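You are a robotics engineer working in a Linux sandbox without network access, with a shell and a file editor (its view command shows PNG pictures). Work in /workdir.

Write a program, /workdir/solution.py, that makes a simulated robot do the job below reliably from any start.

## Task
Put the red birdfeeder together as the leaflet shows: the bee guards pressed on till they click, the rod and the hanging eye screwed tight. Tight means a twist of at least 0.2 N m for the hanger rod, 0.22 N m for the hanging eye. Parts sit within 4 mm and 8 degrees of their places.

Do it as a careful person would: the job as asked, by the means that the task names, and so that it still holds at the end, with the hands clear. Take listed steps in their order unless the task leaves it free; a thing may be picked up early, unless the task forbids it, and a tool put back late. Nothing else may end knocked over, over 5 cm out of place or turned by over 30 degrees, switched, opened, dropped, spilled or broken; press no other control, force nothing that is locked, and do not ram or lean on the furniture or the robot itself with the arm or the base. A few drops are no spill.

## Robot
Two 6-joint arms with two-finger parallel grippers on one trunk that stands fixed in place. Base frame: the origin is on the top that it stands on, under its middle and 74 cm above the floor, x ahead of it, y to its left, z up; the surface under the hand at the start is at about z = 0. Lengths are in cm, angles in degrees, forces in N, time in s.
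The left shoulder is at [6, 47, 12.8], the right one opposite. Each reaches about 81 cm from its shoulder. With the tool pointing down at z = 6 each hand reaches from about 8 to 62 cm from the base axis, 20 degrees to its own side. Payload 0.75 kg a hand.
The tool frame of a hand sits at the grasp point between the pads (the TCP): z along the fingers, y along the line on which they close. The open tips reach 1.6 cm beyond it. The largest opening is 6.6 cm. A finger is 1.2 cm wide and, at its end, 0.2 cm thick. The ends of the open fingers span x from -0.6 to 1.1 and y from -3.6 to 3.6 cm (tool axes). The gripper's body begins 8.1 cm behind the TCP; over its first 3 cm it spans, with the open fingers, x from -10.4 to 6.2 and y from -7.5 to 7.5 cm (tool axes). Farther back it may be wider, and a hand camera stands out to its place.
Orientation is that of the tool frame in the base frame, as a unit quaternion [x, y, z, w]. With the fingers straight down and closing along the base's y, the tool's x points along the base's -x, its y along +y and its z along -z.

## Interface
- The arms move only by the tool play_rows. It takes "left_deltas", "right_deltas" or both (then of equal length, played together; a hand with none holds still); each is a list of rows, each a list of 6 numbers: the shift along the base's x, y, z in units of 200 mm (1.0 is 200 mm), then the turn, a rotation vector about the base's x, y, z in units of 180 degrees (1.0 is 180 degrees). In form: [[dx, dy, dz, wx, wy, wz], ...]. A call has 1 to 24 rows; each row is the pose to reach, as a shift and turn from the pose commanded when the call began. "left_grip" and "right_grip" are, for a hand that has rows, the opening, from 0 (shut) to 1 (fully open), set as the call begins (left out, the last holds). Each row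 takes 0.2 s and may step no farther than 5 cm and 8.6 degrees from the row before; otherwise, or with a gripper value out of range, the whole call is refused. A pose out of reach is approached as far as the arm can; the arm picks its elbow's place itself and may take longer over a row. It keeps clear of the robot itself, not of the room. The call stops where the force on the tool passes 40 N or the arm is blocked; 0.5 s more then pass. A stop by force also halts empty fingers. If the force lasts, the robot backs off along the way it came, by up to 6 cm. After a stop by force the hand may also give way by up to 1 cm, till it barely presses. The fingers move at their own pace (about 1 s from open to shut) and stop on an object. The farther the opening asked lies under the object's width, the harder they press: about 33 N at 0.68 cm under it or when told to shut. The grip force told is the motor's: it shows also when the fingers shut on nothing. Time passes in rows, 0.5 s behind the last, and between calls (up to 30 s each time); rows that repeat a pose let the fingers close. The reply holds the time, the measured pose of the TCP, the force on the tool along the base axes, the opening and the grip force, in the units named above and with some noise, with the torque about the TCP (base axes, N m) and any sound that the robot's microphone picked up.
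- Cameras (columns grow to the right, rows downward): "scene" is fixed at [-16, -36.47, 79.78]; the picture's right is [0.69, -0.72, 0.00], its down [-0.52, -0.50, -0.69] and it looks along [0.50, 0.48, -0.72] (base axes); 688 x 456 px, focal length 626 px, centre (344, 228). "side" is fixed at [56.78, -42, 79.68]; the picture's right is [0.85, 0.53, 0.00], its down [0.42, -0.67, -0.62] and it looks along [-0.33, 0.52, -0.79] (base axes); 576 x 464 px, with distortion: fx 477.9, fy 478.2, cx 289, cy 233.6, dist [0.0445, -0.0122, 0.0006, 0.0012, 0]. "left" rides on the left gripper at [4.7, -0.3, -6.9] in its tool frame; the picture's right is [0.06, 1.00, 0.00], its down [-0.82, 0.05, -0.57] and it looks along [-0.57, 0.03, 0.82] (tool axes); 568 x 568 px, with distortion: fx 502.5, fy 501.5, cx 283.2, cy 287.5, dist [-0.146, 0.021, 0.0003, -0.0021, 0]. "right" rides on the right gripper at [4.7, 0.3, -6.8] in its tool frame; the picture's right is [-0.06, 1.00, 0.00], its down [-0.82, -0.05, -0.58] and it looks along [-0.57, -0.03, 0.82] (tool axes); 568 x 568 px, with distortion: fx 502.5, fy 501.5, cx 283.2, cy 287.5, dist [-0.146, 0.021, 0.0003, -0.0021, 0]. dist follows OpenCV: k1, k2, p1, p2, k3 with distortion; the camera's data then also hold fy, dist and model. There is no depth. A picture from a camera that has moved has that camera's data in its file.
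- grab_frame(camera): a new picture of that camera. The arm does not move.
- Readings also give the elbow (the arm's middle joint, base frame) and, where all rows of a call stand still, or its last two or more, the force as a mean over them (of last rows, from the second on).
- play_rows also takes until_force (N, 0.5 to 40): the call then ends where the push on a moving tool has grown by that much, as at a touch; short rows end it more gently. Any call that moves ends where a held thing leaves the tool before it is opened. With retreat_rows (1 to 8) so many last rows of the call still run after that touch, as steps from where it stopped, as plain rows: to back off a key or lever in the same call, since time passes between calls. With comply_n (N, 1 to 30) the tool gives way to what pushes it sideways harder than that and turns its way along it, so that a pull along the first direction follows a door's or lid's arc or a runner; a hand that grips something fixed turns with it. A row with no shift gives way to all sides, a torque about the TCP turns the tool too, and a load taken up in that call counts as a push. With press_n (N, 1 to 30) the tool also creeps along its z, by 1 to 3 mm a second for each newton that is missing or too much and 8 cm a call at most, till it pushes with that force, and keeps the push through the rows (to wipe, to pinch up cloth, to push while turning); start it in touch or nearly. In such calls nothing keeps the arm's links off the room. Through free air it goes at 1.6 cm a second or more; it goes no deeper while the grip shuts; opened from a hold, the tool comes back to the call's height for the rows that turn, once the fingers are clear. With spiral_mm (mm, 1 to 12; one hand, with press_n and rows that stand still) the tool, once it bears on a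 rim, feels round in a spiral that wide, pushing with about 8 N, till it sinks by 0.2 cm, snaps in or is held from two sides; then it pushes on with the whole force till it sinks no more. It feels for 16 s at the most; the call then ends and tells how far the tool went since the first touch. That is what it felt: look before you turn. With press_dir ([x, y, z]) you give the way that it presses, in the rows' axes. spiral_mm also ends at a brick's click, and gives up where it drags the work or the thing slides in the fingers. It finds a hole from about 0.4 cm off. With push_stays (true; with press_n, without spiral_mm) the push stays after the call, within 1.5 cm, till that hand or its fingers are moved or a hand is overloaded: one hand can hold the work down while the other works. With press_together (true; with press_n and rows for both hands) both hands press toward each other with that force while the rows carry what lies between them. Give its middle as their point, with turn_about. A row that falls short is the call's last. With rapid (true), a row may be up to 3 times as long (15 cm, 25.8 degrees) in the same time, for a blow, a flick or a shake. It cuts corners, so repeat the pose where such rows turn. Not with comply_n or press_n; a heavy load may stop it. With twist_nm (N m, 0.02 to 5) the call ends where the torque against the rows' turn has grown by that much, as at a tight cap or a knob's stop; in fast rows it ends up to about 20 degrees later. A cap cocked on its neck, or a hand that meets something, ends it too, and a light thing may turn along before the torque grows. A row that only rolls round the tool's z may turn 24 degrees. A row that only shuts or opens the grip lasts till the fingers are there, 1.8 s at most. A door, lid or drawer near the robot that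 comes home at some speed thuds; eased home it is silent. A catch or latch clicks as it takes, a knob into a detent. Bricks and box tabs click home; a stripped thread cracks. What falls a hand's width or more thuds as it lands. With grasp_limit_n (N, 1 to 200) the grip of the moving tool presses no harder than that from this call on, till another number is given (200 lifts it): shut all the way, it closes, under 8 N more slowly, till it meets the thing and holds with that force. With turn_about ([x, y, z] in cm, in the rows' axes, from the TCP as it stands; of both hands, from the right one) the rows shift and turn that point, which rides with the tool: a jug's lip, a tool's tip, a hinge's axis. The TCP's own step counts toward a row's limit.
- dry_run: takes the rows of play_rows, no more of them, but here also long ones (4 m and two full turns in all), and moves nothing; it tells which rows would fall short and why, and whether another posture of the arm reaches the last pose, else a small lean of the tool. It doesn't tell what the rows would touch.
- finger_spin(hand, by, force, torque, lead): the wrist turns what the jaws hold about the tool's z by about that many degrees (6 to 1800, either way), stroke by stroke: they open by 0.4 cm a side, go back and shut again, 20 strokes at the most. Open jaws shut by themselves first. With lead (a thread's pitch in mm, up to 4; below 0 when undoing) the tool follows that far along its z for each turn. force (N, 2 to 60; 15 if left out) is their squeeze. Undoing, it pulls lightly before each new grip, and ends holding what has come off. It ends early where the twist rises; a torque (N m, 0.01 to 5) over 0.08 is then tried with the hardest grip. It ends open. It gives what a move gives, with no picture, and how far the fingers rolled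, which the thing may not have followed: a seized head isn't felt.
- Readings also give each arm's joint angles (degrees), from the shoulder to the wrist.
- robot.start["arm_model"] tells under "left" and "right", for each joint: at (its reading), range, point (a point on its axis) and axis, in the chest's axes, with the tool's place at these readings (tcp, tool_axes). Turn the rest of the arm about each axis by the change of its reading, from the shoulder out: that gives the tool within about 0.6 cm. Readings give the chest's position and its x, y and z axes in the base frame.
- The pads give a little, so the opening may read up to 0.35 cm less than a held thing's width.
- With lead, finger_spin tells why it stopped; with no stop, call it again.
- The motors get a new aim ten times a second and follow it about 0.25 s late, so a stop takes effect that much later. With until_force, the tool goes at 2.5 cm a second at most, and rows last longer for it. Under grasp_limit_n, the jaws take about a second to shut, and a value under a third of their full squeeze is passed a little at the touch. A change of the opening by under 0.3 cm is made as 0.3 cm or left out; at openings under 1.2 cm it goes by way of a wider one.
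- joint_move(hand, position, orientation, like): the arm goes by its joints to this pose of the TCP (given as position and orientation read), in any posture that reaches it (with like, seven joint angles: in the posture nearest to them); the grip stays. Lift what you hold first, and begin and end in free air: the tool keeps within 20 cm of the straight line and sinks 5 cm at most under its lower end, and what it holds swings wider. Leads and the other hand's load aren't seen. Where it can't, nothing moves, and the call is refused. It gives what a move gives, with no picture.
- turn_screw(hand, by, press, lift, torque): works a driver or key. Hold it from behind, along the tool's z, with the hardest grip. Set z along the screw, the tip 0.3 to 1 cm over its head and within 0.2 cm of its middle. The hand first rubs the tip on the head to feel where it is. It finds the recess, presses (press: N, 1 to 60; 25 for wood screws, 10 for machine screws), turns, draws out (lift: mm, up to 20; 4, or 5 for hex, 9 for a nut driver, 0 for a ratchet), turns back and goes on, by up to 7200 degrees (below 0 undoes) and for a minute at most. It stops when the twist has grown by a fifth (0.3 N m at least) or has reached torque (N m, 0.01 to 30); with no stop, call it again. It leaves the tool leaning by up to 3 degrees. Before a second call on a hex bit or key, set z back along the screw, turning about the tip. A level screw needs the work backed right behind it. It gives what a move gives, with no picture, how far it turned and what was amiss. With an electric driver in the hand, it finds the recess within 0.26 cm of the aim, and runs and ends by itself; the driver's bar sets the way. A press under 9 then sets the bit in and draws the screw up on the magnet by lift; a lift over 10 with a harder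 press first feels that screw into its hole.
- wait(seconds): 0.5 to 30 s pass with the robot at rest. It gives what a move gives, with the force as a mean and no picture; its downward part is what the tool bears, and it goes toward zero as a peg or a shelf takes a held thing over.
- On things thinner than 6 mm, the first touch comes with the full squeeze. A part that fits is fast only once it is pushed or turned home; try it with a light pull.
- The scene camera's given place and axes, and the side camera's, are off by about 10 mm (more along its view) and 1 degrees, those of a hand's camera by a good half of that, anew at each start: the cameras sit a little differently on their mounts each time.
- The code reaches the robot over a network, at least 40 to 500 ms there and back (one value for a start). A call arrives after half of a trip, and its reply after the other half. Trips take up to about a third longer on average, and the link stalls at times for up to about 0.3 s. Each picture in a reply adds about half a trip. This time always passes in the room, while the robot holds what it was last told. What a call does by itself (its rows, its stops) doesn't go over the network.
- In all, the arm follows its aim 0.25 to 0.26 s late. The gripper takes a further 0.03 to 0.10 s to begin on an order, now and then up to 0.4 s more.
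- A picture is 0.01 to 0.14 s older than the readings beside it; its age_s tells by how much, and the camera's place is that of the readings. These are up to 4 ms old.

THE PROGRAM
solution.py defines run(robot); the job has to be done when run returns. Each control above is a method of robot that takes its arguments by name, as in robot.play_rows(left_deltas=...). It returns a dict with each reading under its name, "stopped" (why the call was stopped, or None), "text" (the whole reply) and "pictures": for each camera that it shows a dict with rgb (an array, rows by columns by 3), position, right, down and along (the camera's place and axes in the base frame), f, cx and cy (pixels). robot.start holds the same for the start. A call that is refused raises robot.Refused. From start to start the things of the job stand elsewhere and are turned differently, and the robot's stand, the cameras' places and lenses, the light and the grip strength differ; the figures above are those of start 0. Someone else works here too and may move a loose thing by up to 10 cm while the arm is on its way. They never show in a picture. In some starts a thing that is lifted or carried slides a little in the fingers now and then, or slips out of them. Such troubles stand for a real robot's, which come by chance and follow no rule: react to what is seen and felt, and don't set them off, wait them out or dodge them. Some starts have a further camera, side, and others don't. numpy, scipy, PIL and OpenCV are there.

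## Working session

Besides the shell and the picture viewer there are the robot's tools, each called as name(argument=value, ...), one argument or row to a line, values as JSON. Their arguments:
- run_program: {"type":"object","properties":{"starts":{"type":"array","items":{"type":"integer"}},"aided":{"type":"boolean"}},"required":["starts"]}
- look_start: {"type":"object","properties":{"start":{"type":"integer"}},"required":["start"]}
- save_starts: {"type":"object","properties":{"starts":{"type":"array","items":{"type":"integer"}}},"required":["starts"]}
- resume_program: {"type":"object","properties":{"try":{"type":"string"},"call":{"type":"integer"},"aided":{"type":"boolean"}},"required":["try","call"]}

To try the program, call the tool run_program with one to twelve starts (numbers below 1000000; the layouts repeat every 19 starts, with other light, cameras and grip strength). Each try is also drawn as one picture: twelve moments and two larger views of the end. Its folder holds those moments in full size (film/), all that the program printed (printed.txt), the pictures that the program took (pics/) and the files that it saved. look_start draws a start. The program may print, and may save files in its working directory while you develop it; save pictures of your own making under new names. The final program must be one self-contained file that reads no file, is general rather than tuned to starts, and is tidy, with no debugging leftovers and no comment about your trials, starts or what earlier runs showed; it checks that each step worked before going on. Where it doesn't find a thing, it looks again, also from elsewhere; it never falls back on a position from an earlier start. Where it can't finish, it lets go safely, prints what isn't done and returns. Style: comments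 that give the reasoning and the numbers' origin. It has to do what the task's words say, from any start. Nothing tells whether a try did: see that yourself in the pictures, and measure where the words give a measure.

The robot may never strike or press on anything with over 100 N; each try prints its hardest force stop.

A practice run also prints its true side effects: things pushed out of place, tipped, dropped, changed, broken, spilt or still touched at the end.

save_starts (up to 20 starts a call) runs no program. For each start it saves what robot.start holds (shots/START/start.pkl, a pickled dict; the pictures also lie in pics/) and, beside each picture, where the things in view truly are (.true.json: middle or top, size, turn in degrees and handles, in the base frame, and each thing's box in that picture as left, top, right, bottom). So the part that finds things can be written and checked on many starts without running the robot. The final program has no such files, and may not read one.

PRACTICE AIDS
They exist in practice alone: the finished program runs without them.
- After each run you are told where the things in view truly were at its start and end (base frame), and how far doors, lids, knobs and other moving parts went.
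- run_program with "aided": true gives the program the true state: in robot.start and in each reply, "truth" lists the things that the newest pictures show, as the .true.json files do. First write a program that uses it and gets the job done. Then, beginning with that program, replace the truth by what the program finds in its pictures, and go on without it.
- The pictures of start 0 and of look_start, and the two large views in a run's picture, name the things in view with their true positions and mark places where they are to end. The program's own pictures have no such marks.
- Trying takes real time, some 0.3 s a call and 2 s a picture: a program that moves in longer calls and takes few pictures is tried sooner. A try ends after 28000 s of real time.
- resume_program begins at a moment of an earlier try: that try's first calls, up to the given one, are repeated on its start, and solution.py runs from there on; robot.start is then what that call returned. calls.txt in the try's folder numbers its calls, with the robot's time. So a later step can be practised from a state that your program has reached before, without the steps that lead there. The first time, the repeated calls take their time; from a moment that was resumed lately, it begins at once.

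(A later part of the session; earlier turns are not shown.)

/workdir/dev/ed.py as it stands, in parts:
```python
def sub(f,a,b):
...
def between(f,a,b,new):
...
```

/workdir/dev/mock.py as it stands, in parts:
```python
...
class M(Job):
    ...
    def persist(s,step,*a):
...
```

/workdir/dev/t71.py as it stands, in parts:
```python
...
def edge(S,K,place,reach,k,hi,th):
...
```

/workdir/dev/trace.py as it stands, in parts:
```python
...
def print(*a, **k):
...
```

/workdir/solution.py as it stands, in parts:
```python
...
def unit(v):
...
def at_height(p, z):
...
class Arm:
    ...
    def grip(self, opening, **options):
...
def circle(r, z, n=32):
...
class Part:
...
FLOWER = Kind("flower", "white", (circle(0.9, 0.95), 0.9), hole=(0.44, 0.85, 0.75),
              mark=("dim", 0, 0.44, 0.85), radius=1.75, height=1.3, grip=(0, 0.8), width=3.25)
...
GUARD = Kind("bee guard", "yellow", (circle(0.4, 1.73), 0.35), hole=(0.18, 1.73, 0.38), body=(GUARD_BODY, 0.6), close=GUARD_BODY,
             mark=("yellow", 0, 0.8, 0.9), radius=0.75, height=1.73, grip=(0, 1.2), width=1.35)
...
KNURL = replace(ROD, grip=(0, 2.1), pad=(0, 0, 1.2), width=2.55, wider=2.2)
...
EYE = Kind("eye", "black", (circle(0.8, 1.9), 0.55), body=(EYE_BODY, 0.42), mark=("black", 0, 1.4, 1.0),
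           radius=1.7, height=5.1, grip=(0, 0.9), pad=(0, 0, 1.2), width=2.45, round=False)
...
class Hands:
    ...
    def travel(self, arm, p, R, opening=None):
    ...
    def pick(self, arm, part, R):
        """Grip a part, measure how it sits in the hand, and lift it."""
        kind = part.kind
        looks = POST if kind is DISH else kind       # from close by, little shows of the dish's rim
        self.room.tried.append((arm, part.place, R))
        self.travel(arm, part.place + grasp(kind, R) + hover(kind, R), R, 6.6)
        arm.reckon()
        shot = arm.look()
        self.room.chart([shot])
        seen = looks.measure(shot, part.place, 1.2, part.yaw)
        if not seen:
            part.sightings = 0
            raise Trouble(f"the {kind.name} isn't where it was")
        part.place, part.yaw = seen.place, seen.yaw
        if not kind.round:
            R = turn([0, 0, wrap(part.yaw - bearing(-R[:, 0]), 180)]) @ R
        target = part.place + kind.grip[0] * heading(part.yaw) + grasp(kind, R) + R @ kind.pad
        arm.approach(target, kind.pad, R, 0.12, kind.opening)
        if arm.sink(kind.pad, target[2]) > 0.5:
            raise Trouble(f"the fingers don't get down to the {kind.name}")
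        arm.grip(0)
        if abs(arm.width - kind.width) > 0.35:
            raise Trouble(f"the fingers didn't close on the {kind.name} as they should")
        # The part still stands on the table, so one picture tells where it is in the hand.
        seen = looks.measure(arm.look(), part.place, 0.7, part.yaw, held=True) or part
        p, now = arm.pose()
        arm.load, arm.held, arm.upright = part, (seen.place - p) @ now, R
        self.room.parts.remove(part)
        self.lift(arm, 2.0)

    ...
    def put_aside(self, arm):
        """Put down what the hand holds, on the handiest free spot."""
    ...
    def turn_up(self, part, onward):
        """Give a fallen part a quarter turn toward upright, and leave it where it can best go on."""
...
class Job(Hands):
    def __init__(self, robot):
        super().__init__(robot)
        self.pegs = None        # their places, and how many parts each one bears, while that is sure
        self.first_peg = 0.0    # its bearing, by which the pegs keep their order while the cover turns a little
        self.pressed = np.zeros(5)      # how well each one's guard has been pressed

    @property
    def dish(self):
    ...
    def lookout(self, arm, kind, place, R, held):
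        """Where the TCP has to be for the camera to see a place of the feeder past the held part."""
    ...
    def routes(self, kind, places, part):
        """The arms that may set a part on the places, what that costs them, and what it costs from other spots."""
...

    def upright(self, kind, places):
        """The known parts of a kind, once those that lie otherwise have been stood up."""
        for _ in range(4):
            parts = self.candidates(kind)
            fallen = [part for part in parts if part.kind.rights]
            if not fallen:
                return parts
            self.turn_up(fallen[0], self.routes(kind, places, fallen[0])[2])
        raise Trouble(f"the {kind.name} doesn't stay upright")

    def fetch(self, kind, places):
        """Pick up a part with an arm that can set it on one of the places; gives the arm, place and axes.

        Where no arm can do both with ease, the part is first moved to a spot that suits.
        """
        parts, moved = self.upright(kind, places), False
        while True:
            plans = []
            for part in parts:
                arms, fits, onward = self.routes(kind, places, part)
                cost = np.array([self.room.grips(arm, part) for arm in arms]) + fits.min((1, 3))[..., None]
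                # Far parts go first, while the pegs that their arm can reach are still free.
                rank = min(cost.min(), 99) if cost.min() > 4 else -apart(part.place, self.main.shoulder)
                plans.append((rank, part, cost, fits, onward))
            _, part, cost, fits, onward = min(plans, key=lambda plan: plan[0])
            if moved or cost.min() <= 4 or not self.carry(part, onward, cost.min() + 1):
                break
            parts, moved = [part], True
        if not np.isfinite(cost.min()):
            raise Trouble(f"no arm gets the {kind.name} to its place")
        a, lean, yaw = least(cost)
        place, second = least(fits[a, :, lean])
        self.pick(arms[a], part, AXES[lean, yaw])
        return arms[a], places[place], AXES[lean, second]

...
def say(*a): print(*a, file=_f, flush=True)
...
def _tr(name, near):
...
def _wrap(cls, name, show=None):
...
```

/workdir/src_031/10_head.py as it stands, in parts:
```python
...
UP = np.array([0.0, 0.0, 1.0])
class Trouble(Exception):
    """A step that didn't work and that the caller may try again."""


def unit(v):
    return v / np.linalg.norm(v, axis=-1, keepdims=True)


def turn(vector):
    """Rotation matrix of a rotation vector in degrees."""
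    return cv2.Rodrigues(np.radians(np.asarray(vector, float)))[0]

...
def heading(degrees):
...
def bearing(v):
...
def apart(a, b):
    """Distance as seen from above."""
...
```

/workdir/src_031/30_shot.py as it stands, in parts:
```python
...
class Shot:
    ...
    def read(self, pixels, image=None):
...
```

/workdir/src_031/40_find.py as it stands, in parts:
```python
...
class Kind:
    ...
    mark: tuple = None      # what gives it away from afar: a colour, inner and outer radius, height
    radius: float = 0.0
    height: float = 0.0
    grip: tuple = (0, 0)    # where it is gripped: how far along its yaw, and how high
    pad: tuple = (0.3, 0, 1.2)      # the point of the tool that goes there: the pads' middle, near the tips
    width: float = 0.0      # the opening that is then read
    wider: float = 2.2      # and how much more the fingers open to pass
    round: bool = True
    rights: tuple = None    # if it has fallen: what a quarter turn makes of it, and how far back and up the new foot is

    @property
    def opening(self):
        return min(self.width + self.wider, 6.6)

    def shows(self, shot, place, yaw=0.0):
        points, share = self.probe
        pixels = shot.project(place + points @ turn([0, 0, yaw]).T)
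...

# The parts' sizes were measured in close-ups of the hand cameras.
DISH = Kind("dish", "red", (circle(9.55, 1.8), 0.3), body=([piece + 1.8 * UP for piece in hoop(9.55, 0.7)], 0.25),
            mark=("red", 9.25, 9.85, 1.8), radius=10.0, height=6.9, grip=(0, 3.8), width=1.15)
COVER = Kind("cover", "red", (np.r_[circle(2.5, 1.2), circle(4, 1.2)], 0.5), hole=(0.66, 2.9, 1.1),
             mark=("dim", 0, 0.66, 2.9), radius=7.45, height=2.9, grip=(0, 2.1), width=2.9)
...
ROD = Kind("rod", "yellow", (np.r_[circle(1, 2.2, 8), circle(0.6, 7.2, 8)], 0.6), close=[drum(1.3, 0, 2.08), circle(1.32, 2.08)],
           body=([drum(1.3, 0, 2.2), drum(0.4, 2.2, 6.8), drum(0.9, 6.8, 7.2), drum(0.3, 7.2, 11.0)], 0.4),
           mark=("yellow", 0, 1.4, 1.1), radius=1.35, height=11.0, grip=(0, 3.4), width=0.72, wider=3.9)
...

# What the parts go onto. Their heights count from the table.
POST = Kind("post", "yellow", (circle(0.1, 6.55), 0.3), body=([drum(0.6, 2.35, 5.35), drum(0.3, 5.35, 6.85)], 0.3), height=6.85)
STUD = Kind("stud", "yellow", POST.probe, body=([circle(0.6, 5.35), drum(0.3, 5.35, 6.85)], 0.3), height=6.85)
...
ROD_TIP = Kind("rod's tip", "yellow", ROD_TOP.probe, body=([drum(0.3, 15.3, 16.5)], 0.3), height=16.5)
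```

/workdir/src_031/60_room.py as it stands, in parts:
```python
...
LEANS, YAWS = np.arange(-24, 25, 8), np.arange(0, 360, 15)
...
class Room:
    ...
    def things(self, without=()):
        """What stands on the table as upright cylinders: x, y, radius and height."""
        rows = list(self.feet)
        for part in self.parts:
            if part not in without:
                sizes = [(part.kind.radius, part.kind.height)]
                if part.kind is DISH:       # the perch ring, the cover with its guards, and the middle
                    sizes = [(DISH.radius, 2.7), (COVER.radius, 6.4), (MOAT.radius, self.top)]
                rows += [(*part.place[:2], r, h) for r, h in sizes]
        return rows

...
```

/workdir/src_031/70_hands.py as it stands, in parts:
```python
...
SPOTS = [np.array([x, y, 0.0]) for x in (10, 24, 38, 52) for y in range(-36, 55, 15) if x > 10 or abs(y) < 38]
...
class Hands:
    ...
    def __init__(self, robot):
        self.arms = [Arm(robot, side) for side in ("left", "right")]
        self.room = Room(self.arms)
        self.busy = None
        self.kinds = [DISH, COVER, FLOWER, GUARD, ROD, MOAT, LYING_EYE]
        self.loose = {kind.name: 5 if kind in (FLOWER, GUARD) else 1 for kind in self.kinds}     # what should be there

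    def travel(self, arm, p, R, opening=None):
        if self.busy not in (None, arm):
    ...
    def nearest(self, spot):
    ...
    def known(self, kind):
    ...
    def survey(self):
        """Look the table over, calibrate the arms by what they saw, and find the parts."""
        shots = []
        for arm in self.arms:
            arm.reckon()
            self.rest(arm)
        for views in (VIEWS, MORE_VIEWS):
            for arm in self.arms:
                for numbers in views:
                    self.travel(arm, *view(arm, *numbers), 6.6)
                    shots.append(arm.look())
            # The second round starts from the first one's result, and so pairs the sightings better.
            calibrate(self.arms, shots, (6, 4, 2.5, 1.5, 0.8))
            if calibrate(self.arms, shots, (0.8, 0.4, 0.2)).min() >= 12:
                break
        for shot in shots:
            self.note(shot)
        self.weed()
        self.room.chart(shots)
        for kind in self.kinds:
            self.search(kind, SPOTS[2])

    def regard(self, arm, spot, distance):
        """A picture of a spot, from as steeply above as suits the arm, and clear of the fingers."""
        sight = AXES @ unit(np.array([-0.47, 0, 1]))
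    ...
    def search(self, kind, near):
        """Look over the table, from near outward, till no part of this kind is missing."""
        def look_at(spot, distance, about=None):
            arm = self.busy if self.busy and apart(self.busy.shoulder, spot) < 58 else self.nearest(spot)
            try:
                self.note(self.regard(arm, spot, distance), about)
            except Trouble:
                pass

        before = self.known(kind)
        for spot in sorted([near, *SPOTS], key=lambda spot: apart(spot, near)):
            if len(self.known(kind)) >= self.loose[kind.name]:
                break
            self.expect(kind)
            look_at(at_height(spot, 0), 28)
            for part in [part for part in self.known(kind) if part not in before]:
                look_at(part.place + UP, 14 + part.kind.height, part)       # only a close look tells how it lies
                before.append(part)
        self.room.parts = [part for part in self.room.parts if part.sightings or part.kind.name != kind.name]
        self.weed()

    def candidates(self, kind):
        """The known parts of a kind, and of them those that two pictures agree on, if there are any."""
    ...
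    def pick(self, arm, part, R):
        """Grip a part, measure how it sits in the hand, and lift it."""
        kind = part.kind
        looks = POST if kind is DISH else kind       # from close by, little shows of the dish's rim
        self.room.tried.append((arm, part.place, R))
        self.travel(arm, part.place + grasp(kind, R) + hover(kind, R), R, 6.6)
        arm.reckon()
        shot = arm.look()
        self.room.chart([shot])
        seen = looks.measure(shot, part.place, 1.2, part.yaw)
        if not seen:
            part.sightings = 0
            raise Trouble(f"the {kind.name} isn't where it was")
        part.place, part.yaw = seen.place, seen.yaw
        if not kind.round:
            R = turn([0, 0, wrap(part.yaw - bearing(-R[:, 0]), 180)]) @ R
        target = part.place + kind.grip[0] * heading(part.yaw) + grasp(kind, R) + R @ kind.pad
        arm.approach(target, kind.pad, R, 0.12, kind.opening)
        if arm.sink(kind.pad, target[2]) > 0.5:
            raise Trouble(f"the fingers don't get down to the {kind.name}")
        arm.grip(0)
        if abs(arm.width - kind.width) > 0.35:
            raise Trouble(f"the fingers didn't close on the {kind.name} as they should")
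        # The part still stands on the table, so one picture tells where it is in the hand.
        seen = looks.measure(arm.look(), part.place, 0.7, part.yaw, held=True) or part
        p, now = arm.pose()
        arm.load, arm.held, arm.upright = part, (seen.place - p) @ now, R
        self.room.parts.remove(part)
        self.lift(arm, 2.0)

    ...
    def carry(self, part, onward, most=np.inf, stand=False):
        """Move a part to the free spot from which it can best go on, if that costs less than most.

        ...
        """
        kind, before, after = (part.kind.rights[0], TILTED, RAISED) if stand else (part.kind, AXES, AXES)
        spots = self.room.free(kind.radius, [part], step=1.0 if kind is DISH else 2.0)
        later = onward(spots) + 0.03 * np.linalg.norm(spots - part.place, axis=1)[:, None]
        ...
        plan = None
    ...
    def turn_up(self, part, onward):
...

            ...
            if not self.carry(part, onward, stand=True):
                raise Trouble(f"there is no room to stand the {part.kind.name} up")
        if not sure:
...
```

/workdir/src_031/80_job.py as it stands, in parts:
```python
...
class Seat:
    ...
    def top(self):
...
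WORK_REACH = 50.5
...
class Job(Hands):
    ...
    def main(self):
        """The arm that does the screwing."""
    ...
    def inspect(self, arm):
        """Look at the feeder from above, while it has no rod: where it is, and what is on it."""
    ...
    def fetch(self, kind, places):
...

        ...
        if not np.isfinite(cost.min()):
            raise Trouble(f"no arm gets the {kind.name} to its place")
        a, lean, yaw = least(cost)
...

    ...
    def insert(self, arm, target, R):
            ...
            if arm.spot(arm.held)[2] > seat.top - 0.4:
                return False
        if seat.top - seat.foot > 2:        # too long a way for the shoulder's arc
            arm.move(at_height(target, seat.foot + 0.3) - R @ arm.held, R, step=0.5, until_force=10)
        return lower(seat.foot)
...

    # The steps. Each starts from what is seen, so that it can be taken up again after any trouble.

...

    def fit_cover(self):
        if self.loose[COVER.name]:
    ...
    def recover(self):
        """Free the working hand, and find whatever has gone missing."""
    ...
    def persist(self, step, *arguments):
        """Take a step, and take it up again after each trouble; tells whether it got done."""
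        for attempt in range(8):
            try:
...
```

```bash
cd /workdir/dev; cat > e_40.py <<'E'
from ed import *
sub('10','''    """A step that didn't work and that the caller may try again."""
''','''    """A step that didn't work and that the caller may try again."""


class Blocked(Trouble):
    """A part can't be seen or got at; place is where it lies or went missing."""

    def __init__(self, text, place):
        super().__init__(text)
        self.place = place
''')
sub('40','''    rights: tuple = None    # if it has fallen''','''    handle: "Kind" = None   # what to go by from close by, where little shows of the part as a whole
    rights: tuple = None    # if it has fallen''')
s=open('/workdir/src/40_find.py').read()
i=s.index('# What the parts go onto.'); tail=s[i:].rstrip('\n')+'\n'; s=s[:i].rstrip('\n')+'\n\n\n'
j=s.index("# The parts' sizes were measured")
tail=tail.replace("# What the parts go onto. Their heights count from the table.","# All sizes were measured in close-ups of the hand cameras.\n# First what the parts go onto, with heights that count from the table.")
s=s[:j]+tail+'\n'+s[j:].replace("# The parts' sizes were measured in close-ups of the hand cameras.\n","")
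s=s.replace('''grip=(0, 3.8), width=1.15)
''','''grip=(0, 3.8), width=1.15, handle=POST)
# Once the cover hides its post, it is lifted by the last centimetre of the thread at the very top.
COVERED_DISH = replace(DISH, grip=(0, 6.15), width=0.55, handle=STUD)
TALL_DISH = replace(COVERED_DISH, height=16.5, grip=(0, 15.9), handle=ROD_TIP)
''')
open('/workdir/src/40_find.py','w').write(s)
sub('60',"if part.kind is DISH:       # the perch","if part.kind.name == DISH.name:     # the perch")
sub('70','''        kind = part.kind
        looks = POST if kind is DISH else kind       # from close by, little shows of the dish's rim
''','''        kind, looks = part.kind, part.kind.handle or part.kind
''')
sub('70',"step=1.0 if kind is DISH else 2.0","step=1.0 if kind.name == DISH.name else 2.0")
sub('70','''     # what should be there
''','''     # what should be there
        self.lost = {kind.name: SPOTS[2] for kind in self.kinds}        # and where one last went missing
''')
sub('70',"            self.search(kind, SPOTS[2])\n\n    def regard","            self.search(kind, self.lost[kind.name])\n\n    def regard")
sub('70','''        before = self.known(kind)
        for spot in''','''        before, found = self.known(kind), []
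        for spot in''')
sub('70','''if part not in before]:
                look_at(part.place + UP, 14 + part.kind.height, part)       # only a close look tells how it lies
                before.append(part)
''','''if part not in before + found]:
                look_at(part.place + UP, 14 + part.kind.height, part)       # only a close look tells how it lies
                found.append(part)
        if not found:
            self.lost[kind.name] = near
''')
sub('70','''            self.search(kind, SPOTS[2])
        parts = self.known(kind)
        if not parts:
            raise Trouble(f"no {kind.name} is to be seen")''','''            self.search(kind, self.lost[kind.name])
        parts = self.known(kind)
        if not parts:
            raise Blocked(f"no {kind.name} is to be seen", self.lost[kind.name])''')
sub('70','''raise Trouble(f"there is no room to stand the {part.kind.name} up")''','''raise Blocked(f"there is no room to stand the {part.kind.name} up", part.place)''')
sub('80','''raise Trouble(f"no arm gets the {kind.name} to its place")''','''raise Blocked(f"no arm gets the {kind.name} to its place", part.place)''')
between('80',"    # The steps. Each starts","    def fit_cover(self):",'''    def move_dish(self, handy, clear=None):
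        """Carry the dish to the nearest spot where an arm, best the handy one, can work over the top of its rod.

        The spinning hand needs 18 cm from the mast's middle. A place to be cleared is left 5 cm outside the perch.
        """
        def onward(spots):
            def far(place):
                return np.linalg.norm((spots - place)[:, :2], axis=1)

            cost = np.min([np.where(far(arm.shoulder) < WORK_REACH - 1, 3.0 * (arm is not handy), np.inf) for arm in self.arms], 0)
            cost += np.where(far(0) > 18, 0.5 * far(dish.place), np.inf)
            if clear is not None:
                cost += 3 * np.maximum(DISH.radius + 5 - far(clear), 0)
            return cost[:, None] + 0 * YAWS

        dish = self.dish
        dish.kind = DISH if self.loose[COVER.name] else COVERED_DISH if self.loose[ROD.name] else TALL_DISH
        if not self.carry(dish, onward, 20):
            raise Trouble("there is no room for the dish within reach")

    def uncover(self, place):
        """Lift the feeder away from a part that may lie against its perch, or hidden under it."""
        if self.known(DISH) and apart(place, self.dish.place) < 25:
            self.move_dish(self.main, self.dish.place + 9 * heading(bearing(place - self.dish.place)))

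    # The steps. Each starts from what is seen, so that it can be taken up again after any trouble.

    def place_dish(self):
        """Leave the dish where it is, unless no arm could work over the top of its rod there."""
        if apart(self.dish.place, self.main.shoulder) > WORK_REACH:
            self.move_dish(self.nearest(self.candidates(COVER)[0].place))
        self.inspect(self.main)

''')
between('80',"        for attempt in range(8):","        return False\n\n    def finish",'''        trouble = None
        for _ in range(8):
            try:
                if trouble:
                    self.recover()
                if isinstance(trouble, Blocked):
                    self.uncover(trouble.place)
                step(*arguments)
                return True
            except (Trouble, self.arms[0].robot.Refused) as error:
                trouble = error
                print(f"Trouble: {trouble}.")
''')
E
python3 e_40.py; cat ed.py; cd ..; diff -r src_031 src | grep -c '^[<>]'; sed -n '/def move_dish/,/def fit_cover/p' src/80_job.py | tail -8;  sed -n '/def persist/,/def finish/p' src/80_job.py
```

```text
def sub(f,a,b):
    f='/workdir/'+(f if '/' in f else __import__('glob').glob(f'/workdir/src/{f}*')[0][9:]); s=open(f).read(); assert s.count(a)==1,(f,a[:80],s.count(a)); open(f,'w').write(s.replace(a,b))
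def between(f,a,b,new):
    f='/workdir/'+(f if '/' in f else __import__('glob').glob(f'/workdir/src/{f}*')[0][9:]); s=open(f).read(); assert s.count(a)==1,(f,a,s.count(a)); i=s.index(a); j=s.index(b,i) if b else len(s); open(f,'w').write(s[:i]+new+s[j:])
106

    def place_dish(self):
        """Leave the dish where it is, unless no arm could work over the top of its rod there."""
        if apart(self.dish.place, self.main.shoulder) > WORK_REACH:
            self.move_dish(self.nearest(self.candidates(COVER)[0].place))
        self.inspect(self.main)

    def fit_cover(self):
    def persist(self, step, *arguments):
        """Take a step, and take it up again after each trouble; tells whether it got done."""
        trouble = None
        for _ in range(8):
            try:
                if trouble:
                    self.recover()
                if isinstance(trouble, Blocked):
                    self.uncover(trouble.place)
                step(*arguments)
                return True
            except (Trouble, self.arms[0].robot.Refused) as error:
                trouble = error
                print(f"Trouble: {trouble}.")
        return False

    def finish(self):
```

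```bash
cd /workdir/dev; cat > e_41.py <<'E'
from ed import *
sub('10','''    """A part can't be seen or got at; place is where it lies or went missing."""

    def __init__(self, text, place):
        super().__init__(text)
        self.place = place
''','''    """A part can't be seen or got at."""

    def __init__(self, text, part):
        super().__init__(text)
        self.part = part
''')
sub('70','is to be seen", self.lost[kind.name])','is to be seen", Part(kind, self.lost[kind.name], sightings=0))')
sub('70','up", part.place)','up", part)')
sub('80','to its place", part.place)','to its place", part)')
sub('70','''raise Trouble(f"the fingers don't get down to the {kind.name}")''','''raise Blocked(f"the fingers don't get down to the {kind.name}", part)''')
sub('70','''raise Trouble(f"the fingers didn't close on the {kind.name} as they should")''','''raise Blocked(f"the fingers didn't close on the {kind.name} as they should", part)''')
between('80','    def uncover(self, place):','    # The steps. Each','''    def uncover(self, part):
        """Lift the feeder away from a part that lies against its perch, or that may have rolled under it."""
        dish = self.dish
        if part.kind.name != DISH.name and apart(part.place, dish.place) < DISH.radius + (5 if part.sightings else 15):
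            self.move_dish(self.main, dish.place + 9 * heading(bearing(part.place - dish.place)))

''')
sub('80','self.uncover(trouble.place)','self.uncover(trouble.part)')
E
python3 e_41.py; cat > x5.py <<'E'

_KN = {v: k for k, v in list(globals().items()) if isinstance(v, Kind)}
_wrap(Job, 'search', lambda s, r: [(_KN.get(p.kind), p.place[:2], round(p.yaw), p.sightings, _tr(p.kind.name, p.place)) for p in s.known(_S['kind'])] if 'kind' in _S else '')
_wrap(Job, 'move_dish', lambda s, r: s.dish.place)
_known0 = Job.known
Job.known = lambda s, kind: [p for p in _known0(s, kind) if not getattr(p, 'parked', False)]
def _exp(robot):
    job = Job(robot); job.persist(job.survey); job.persist(job.place_dish); job.persist(job.fit_cover)
    rng = np.random.default_rng(int(job.dish.place[0] * 1000))
    job.persist(job.fit_on_peg, FLOWER, 4); job.persist(job.fit_on_peg, FLOWER, 3)
    def places(kind): return job.dish.place[None] + circle(5, 0, 5) * (kind in (FLOWER, GUARD))
    def drop(kind, r):
        arm, place, R = job.fetch(kind, places(kind)); part = arm.load
        path = job.room.way(arm, (job.lookout(arm, kind, place, R, R @ arm.held), R))
        way = unit(at_height(part.place - job.dish.place, 0)); spot = job.dish.place + r * way
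        z = np.array([(p + Q @ arm.held)[2] for p, Q in path]).max()
        job.travel(arm, at_height(spot, z) - R @ arm.held, R); arm.grip(6.6); arm.grip(6.6)
        for other in job.known(kind): other.parked = True
        job.loose[kind.name] = 1
    def mend(kind):
        arm = job.fetch(kind, places(kind))[0]; job.put_aside(arm)
    def case(kind, r):
        _S['kind'] = kind; say('CASE', kind.name, '%.1f' % r, _S['call']); loose = job.loose[kind.name]
        try: drop(kind, r)
        except Trouble as t: say('TROUBLE', t)
        say('MADE', _S['call']); job.persist(job.recover); ok = job.persist(mend, kind); say('MENDED', kind.name, ok, _S['call'])
        for p in job.room.parts: p.parked = False
        job.loose[kind.name] = loose - (not ok)
        if not ok: job.persist(job.recover)
    for kind, r in ((FLOWER, rng.uniform(7.5, 10)), (GUARD, rng.uniform(7.5, 9)), (GUARD, rng.uniform(5.5, 8)), (FLOWER, rng.uniform(4, 7.5))): case(kind, r)
    if rng.random() < 0.5:
        job.persist(job.screw_on, ROD, KNURL); job.persist(job.fit_moat); case(EYE, rng.uniform(7, 10))
        say('CASE', 'tall'); say('MENDED', 'tall', job.persist(job.uncover, Part(GUARD, job.dish.place + [9, 0, 0])), _S['call'])
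    else: case(ROD, rng.uniform(6, 10))
_run0 = _exp
E
cd ..; EXTRA="LIMIT=1500; TROUBLES=30" ./build.sh dev; cat dev/x5.py >> solution.py; python3 -m py_compile solution.py; cd dev; OMP_NUM_THREADS=1 python3 mock.py 1 6 | cut -c1-200
```

```text
1 19 (3.4, 'juicing bowl', 'flower') (1.1, 'bee guard') q5 22 2226 14s Rdi>(38,-10) Lco>(18,12) Rco+8 Rfl Rfl Rfl Rfl Rfl Rbe Rbe-8 Rbe Rbe Rbe Lro>(22,0) Rro Lmo>(26,0) Rmo Rey-32>(50,-28) Rey
6 18 (1.2, 'foam sieve', 'flower') (2.2, 'bee guard') q5 23 2332 17s Ldi+8>(35,7) Lco Rfl Rfl+16 Rfl+16 Lfl+16 Rfl>(22,-2) Lfl Rbe+8 Rbe+16 Rbe+16 Lbe+8 Lbe Lro Lmo Rey+24>(40,-26) Rey-32>(24,-4) Ley
```

run_program(
  starts=[0,1,8,11,12,18],
  aided=true,
)

```text
start 0: the program ran to its end; ended at 1501 s after 891 calls; force stops 0; side effects: hf rod is still touched; picture: runs/033_start0/film.png
truly, at the start (base frame, cm): nectar dish middle [28.1, 19.8, 3.4], turned -5.0 degrees; feeder cover middle [35.0, 43.7, 1.5], turned 90.0 degrees; feeder flower middle [19.9, 4.1, 0.7], turned -106.0 degrees; feeder flower middle [53.5, -11.8, 0.7], turned -121.0 degrees; feeder flower middle [40.1, -12.5, 0.7], turned -47.0 degrees; feeder flower middle [46.6, -3.1, 0.7], turned -19.0 degrees; feeder flower middle [38.8, -5.3, 0.7], turned -101.0 degrees; ant moat middle [51.4, 45.4, 1.3], turned 118.0 degrees; bee guard middle [31.4, 5.7, 0.9], turned -106.0 degrees; bee guard middle [18.1, -3.0, 0.9], turned -1.0 degrees; bee guard middle [26.8, -13.6, 0.9], turned -170.0 degrees; bee guard middle [42.7, -19.5, 0.9], turned 169.0 degrees; bee guard middle [32.5, -10.8, 0.9], turned -152.0 degrees; hanger rod middle [46.8, 28.6, 5.5], turned 54.0 degrees; hanging eye middle [39.7, 3.8, 1.2], turned 116.0 degrees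; foam sieve middle [24.0, -28.0, 1.4], turned -90.0 degrees
truly, at the end (base frame, cm): nectar dish middle [19.7, 26.2, 3.4], turned -53.0 degrees; feeder cover middle [19.8, 26.2, 4.1], turned 14.0 degrees; feeder flower middle [24.7, 25.8, 4.5], turned -127.0 degrees; feeder flower middle [26.0, 11.8, 0.7], turned -9.0 degrees; feeder flower middle [40.1, -12.5, 0.7], turned -47.0 degrees; feeder flower middle [15.4, 19.1, 3.3], turned -49.0 degrees; feeder flower middle [16.0, 29.5, 4.5], turned -144.0 degrees; ant moat middle [51.4, 45.4, 1.3], turned 118.0 degrees; bee guard middle [23.1, 7.4, 0.9], turned -100.0 degrees; bee guard middle [18.1, -3.0, 0.9], turned -1.0 degrees; bee guard middle [31.7, 21.8, 0.9], turned -44.0 degrees; bee guard middle [42.7, -19.5, 0.9], turned 169.0 degrees; bee guard middle [33.9, 33.7, 0.9], turned -72.0 degrees; hanger rod middle [19.7, 26.2, 11.2], turned -142.0 degrees; hanging eye middle [39.7, 3.8, 1.2], turned 116.0 degrees; juicer base middle [34.0, -58.0, 7.6], turned -90.0 degrees

start 1: the program ran to its end; ended at 1501 s after 945 calls; force stops 0; side effects: none; picture: runs/033_start1/film.png
truly, at the start (base frame, cm): nectar dish middle [41.0, -7.7, 3.4], turned -95.0 degrees; feeder cover middle [22.6, 21.8, 1.5], turned 22.0 degrees; feeder flower middle [30.1, -27.3, 0.7], turned 89.0 degrees; feeder flower middle [42.0, -37.2, 0.7], turned -94.0 degrees; feeder flower middle [29.1, -35.6, 0.7], turned 16.0 degrees; feeder flower middle [26.4, -4.3, 0.7], turned -27.0 degrees; feeder flower middle [20.6, 0.4, 0.7], turned 0.0 degrees; ant moat middle [46.5, 21.0, 1.3], turned -180.0 degrees; bee guard middle [21.7, -35.8, 0.9], turned -17.0 degrees; bee guard middle [5.8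, -8.5, 0.9], turned -159.0 degrees; bee guard middle [21.7, -28.2, 0.9], turned -124.0 degrees; bee guard middle [46.0, -31.8, 0.9], turned -87.0 degrees; bee guard middle [39.5, -29.4, 0.9], turned 79.0 degrees; hanger rod middle [34.4, 7.5, 5.5], turned 72.0 degrees; hanging eye middle [51.2, -27.9, 1.2], turned -84.0 degrees; blue square cover middle [42.5, 46.5, 1.9], turned -65.0 degrees
truly, at the end (base frame, cm): nectar dish middle [16.9, 13.1, 3.4], turned -64.0 degrees; feeder cover middle [16.9, 13.0, 4.1], turned 4.0 degrees; feeder flower middle [30.1, -27.3, 0.7], turned 89.0 degrees; feeder flower middle [20.6, 8.6, 4.5], turned -49.0 degrees; feeder flower middle [29.1, -35.6, 0.7], turned 16.0 degrees; feeder flower middle [21.7, 11.9, 4.5], turned 65.0 degrees; feeder flower middle [17.2, 8.0, 4.5], turned 1.0 degrees; ant moat middle [46.5, 21.0, 1.3], turned -180.0 degrees; bee guard middle [21.7, -35.8, 0.9], turned -17.0 degrees; bee guard middle [5.8, -8.5, 0.9], turned -159.0 degrees; bee guard middle [21.7, -28.2, 0.9], turned -124.0 degrees; bee guard middle [37.9, -11.9, 0.9], turned 124.0 degrees; bee guard middle [39.5, -29.4, 0.9], turned 79.0 degrees; hanger rod middle [34.4, 7.5, 5.5], turned 72.0 degrees; hanging eye middle [51.2, -27.9, 1.2], turned -84.0 degrees; purple arched cover middle [34.0, 46.4, 1.9], turned -140.0 degrees

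start 8: the program ran to its end; ended at 1503 s after 905 calls; force stops 0; side effects: none; picture: runs/033_start8/film.png
truly, at the start (base frame, cm): nectar dish middle [30.3, 17.9, 3.4], turned -84.0 degrees; feeder cover middle [32.6, 38.9, 1.5], turned -98.0 degrees; feeder flower middle [17.3, -17.6, 0.7], turned -123.0 degrees; feeder flower middle [23.4, -12.2, 0.7], turned 87.0 degrees; feeder flower middle [30.1, 2.5, 0.7], turned -115.0 degrees; feeder flower middle [40.2, -18.9, 0.7], turned -45.0 degrees; feeder flower middle [5.8, 13.8, 0.7], turned -103.0 degrees; ant moat middle [46.6, 41.4, 1.3], turned -151.0 degrees; bee guard middle [39.6, -8.0, 0.9], turned -162.0 degrees; bee guard middle [34.9, -12.0, 0.9], turned -14.0 degrees; bee guard middle [52.7, -13.3, 0.9], turned -19.0 degrees; bee guard middle [6.8, -2.5, 0.9], turned 15.0 degrees; bee guard middle [47.9, 3.4, 0.9], turned -45.0 degrees; hanger rod middle [45.7, 28.9, 5.5], turned 84.0 degrees; hanging eye middle [46.0, 10.0, 1.2], turned -143.0 degrees; foam sieve middle [24.0, -28.0, 1.4], turned -90.0 degrees
truly, at the end (base frame, cm): nectar dish middle [48.9, 55.4, 3.4], turned -25.0 degrees; feeder cover middle [48.9, 55.4, 4.1], turned -63.0 degrees; feeder flower middle [17.3, -17.6, 0.7], turned -123.0 degrees; feeder flower middle [51.2, 59.8, 4.5], turned 178.0 degrees; feeder flower middle [45.3, 58.9, 4.5], turned -42.0 degrees; feeder flower middle [40.2, -18.9, 0.7], turned -45.0 degrees; feeder flower middle [15.8, 18.0, 0.7], turned 137.0 degrees; ant moat middle [46.6, 41.4, 1.3], turned -151.0 degrees; bee guard middle [39.6, -8.0, 0.9], turned -162.0 degrees; bee guard middle [34.9, -12.0, 0.9], turned -14.0 degrees; bee guard middle [52.7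, -13.3, 0.9], turned -19.0 degrees; bee guard middle [6.8, -2.5, 0.9], turned 15.0 degrees; bee guard middle [55.0, 55.6, 4.7], turned -12.0 degrees; hanger rod middle [45.7, 28.9, 5.5], turned 84.0 degrees; hanging eye middle [46.0, 10.0, 1.2], turned -143.0 degrees; juicer base middle [34.0, -58.0, 7.6], turned -90.0 degrees

start 11: the program ran to its end; ended at 953 s after 673 calls; force stops 0; side effects: none; picture: runs/033_start11/film.png
truly, at the start (base frame, cm): nectar dish middle [34.0, 2.0, 3.4], turned -90.0 degrees; feeder cover middle [23.8, 23.1, 1.5], turned 74.0 degrees; feeder flower middle [19.3, 9.3, 0.7], turned -27.0 degrees; feeder flower middle [32.1, -11.9, 0.7], turned -168.0 degrees; feeder flower middle [42.2, -22.0, 0.7], turned 15.0 degrees; feeder flower middle [51.6, -25.1, 0.7], turned 118.0 degrees; feeder flower middle [17.6, -22.3, 0.7], turned 11.0 degrees; ant moat middle [46.7, 39.4, 1.3], turned 13.0 degrees; bee guard middle [49.5, -18.2, 0.9], turned -26.0 degrees; bee guard middle [13.9, -6.8, 0.9], turned -136.0 degrees; bee guard middle [49.7, 5.5, 0.9], turned -177.0 degrees; bee guard middle [44.0, -31.3, 0.9], turned 166.0 degrees; bee guard middle [49.4, -2.7, 0.9], turned 85.0 degrees; hanger rod middle [40.0, 20.8, 5.5], turned 80.0 degrees; hanging eye middle [30.4, -21.3, 1.2], turned 171.0 degrees; juicing bowl middle [39.5, -46.3, 3.1], turned -90.0 degrees
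truly, at the end (base frame, cm): nectar dish middle [30.0, 17.5, 3.4], turned -92.0 degrees; feeder cover middle [30.0, 17.5, 4.1], turned 84.0 degrees; feeder flower middle [19.3, 9.3, 0.7], turned -27.0 degrees; feeder flower middle [34.2, -6.1, 0.7], turned 157.0 degrees; feeder flower middle [31.1, 12.6, 4.5], turned 27.0 degrees; feeder flower middle [25.8, 15.0, 4.5], turned 82.0 degrees; feeder flower middle [28.3, -6.1, 0.7], turned -43.0 degrees; ant moat middle [30.0, 17.4, 14.0], turned -31.0 degrees; bee guard middle [24.1, 0.3, 0.9], turned 15.0 degrees; bee guard middle [13.9, -6.8, 0.9], turned -136.0 degrees; bee guard middle [49.7, 5.5, 0.9], turned -177.0 degrees; bee guard middle [45.8, 2.2, 0.9], turned 107.0 degrees; hanger rod middle [30.0, 17.5, 11.0], turned 106.0 degrees; hanging eye middle [28.7, -3.5, 1.3], turned 72.0 degrees; juicing bowl middle [39.5, -46.3, 3.1], turned -90.0 degrees; foam sieve middle [24.0, -43.0, 1.4], turned -90.0 degrees

start 12: the program ran to its end; ended at 1503 s after 901 calls; force stops 0; side effects: none; picture: runs/033_start12/film.png
truly, at the start (base frame, cm): nectar dish middle [34.7, 7.0, 3.4], turned -93.0 degrees; feeder cover middle [21.1, 29.9, 1.5], turned 160.0 degrees; feeder flower middle [19.9, 12.0, 0.7], turned 164.0 degrees; feeder flower middle [17.9, -3.1, 0.7], turned 158.0 degrees; feeder flower middle [32.9, -29.3, 0.7], turned -173.0 degrees; feeder flower middle [30.9, -13.4, 0.7], turned -44.0 degrees; feeder flower middle [55.0, -25.4, 0.7], turned -122.0 degrees; ant moat middle [37.7, 40.2, 1.3], turned -38.0 degrees; bee guard middle [10.8, -4.0, 0.9], turned -62.0 degrees; bee guard middle [43.7, -8.2, 0.9], turned 72.0 degrees; bee guard middle [25.9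, -20.3, 0.9], turned 172.0 degrees; bee guard middle [20.4, -18.4, 0.9], turned 61.0 degrees; bee guard middle [25.9, -8.2, 0.9], turned -98.0 degrees; hanger rod middle [45.6, 26.1, 5.5], turned 108.0 degrees; hanging eye middle [41.3, -22.5, 1.2], turned 169.0 degrees; birdfeeder leaflet middle [61.6, 1.6, 13.3], turned -91.0 degrees
truly, at the end (base frame, cm): nectar dish middle [25.7, -2.2, 3.4], turned -138.0 degrees; feeder cover middle [25.7, -2.1, 4.1], turned 128.0 degrees; feeder flower middle [19.9, 11.8, 0.7], turned 166.0 degrees; feeder flower middle [17.7, -0.1, 3.4], turned 114.0 degrees; feeder flower middle [20.6, -2.3, 4.5], turned 167.0 degrees; feeder flower middle [24.2, -7.0, 4.5], turned -91.0 degrees; feeder flower middle [55.0, -25.4, 0.7], turned -122.0 degrees; ant moat middle [37.7, 40.2, 1.3], turned -38.0 degrees; bee guard middle [19.7, -2.1, 5.7], turned -12.0 degrees; bee guard middle [43.7, -8.2, 0.9], turned 72.0 degrees; bee guard middle [25.9, -20.3, 0.9], turned 172.0 degrees; bee guard middle [20.4, -18.4, 0.9], turned 61.0 degrees; bee guard middle [24.0, 16.0, 0.9], turned 75.0 degrees; hanger rod middle [45.6, 26.1, 5.5], turned 108.0 degrees; hanging eye middle [41.3, -22.5, 1.2], turned 169.0 degrees; red round cover middle [34.0, 47.5, 1.9], turned -90.0 degrees

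start 18: the program ran to its end; ended at 1502 s after 1014 calls; force stops 0; side effects: hf flower2 on the floor; picture: runs/033_start18/film.png
truly, at the start (base frame, cm): nectar dish middle [21.1, 15.8, 3.4], turned 10.0 degrees; feeder cover middle [29.7, 39.1, 1.5], turned -116.0 degrees; feeder flower middle [44.5, -18.3, 0.7], turned 174.0 degrees; feeder flower middle [32.5, -2.7, 0.7], turned -29.0 degrees; feeder flower middle [8.2, -8.7, 0.7], turned -104.0 degrees; feeder flower middle [12.0, 0.6, 0.7], turned 108.0 degrees; feeder flower middle [34.9, -9.2, 0.7], turned -27.0 degrees; ant moat middle [57.9, 45.4, 1.3], turned -63.0 degrees; bee guard middle [45.3, -12.7, 0.9], turned 82.0 degrees; bee guard middle [51.6, -10.0, 0.9], turned -97.0 degrees; bee guard middle [21.9, -15.2, 0.9], turned 6.0 degrees; bee guard middle [23.8, -2.7, 0.9], turned -51.0 degrees; bee guard middle [38.5, 11.0, 0.9], turned 115.0 degrees; hanger rod middle [45.8, 22.7, 5.5], turned 57.0 degrees; hanging eye middle [44.7, 0.5, 1.2], turned -85.0 degrees; foam sieve middle [24.0, -28.0, 1.4], turned -90.0 degrees
truly, at the end (base frame, cm): nectar dish middle [24.1, 30.1, 3.4], turned 57.0 degrees; feeder cover middle [24.0, 30.0, 4.1], turned -98.0 degrees; feeder flower middle [27.5, 26.6, 4.5], turned -93.0 degrees; feeder flower middle [32.1, 27.9, 3.3], turned 50.0 degrees; feeder flower middle [30.8, 52.9, -73.3], turned -77.0 degrees; feeder flower middle [12.0, 0.6, 0.7], turned 108.0 degrees; feeder flower middle [28.4, 32.3, 4.5], turned 19.0 degrees; ant moat middle [57.9, 45.4, 1.3], turned -63.0 degrees; bee guard middle [45.3, -12.7, 0.9], turned 82.0 degrees; bee guard middle [51.6, -10.0, 0.9], turned -97.0 degrees; bee guard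 middle [21.9, -15.2, 0.9], turned 6.0 degrees; bee guard middle [21.3, 6.1, 0.9], turned 151.0 degrees; bee guard middle [15.1, 21.8, 0.9], turned -116.0 degrees; hanger rod middle [45.8, 22.7, 5.5], turned 57.0 degrees; hanging eye middle [44.7, 0.5, 1.2], turned -85.0 degrees; juicer base middle [34.0, -58.0, 7.6], turned -90.0 degrees
```

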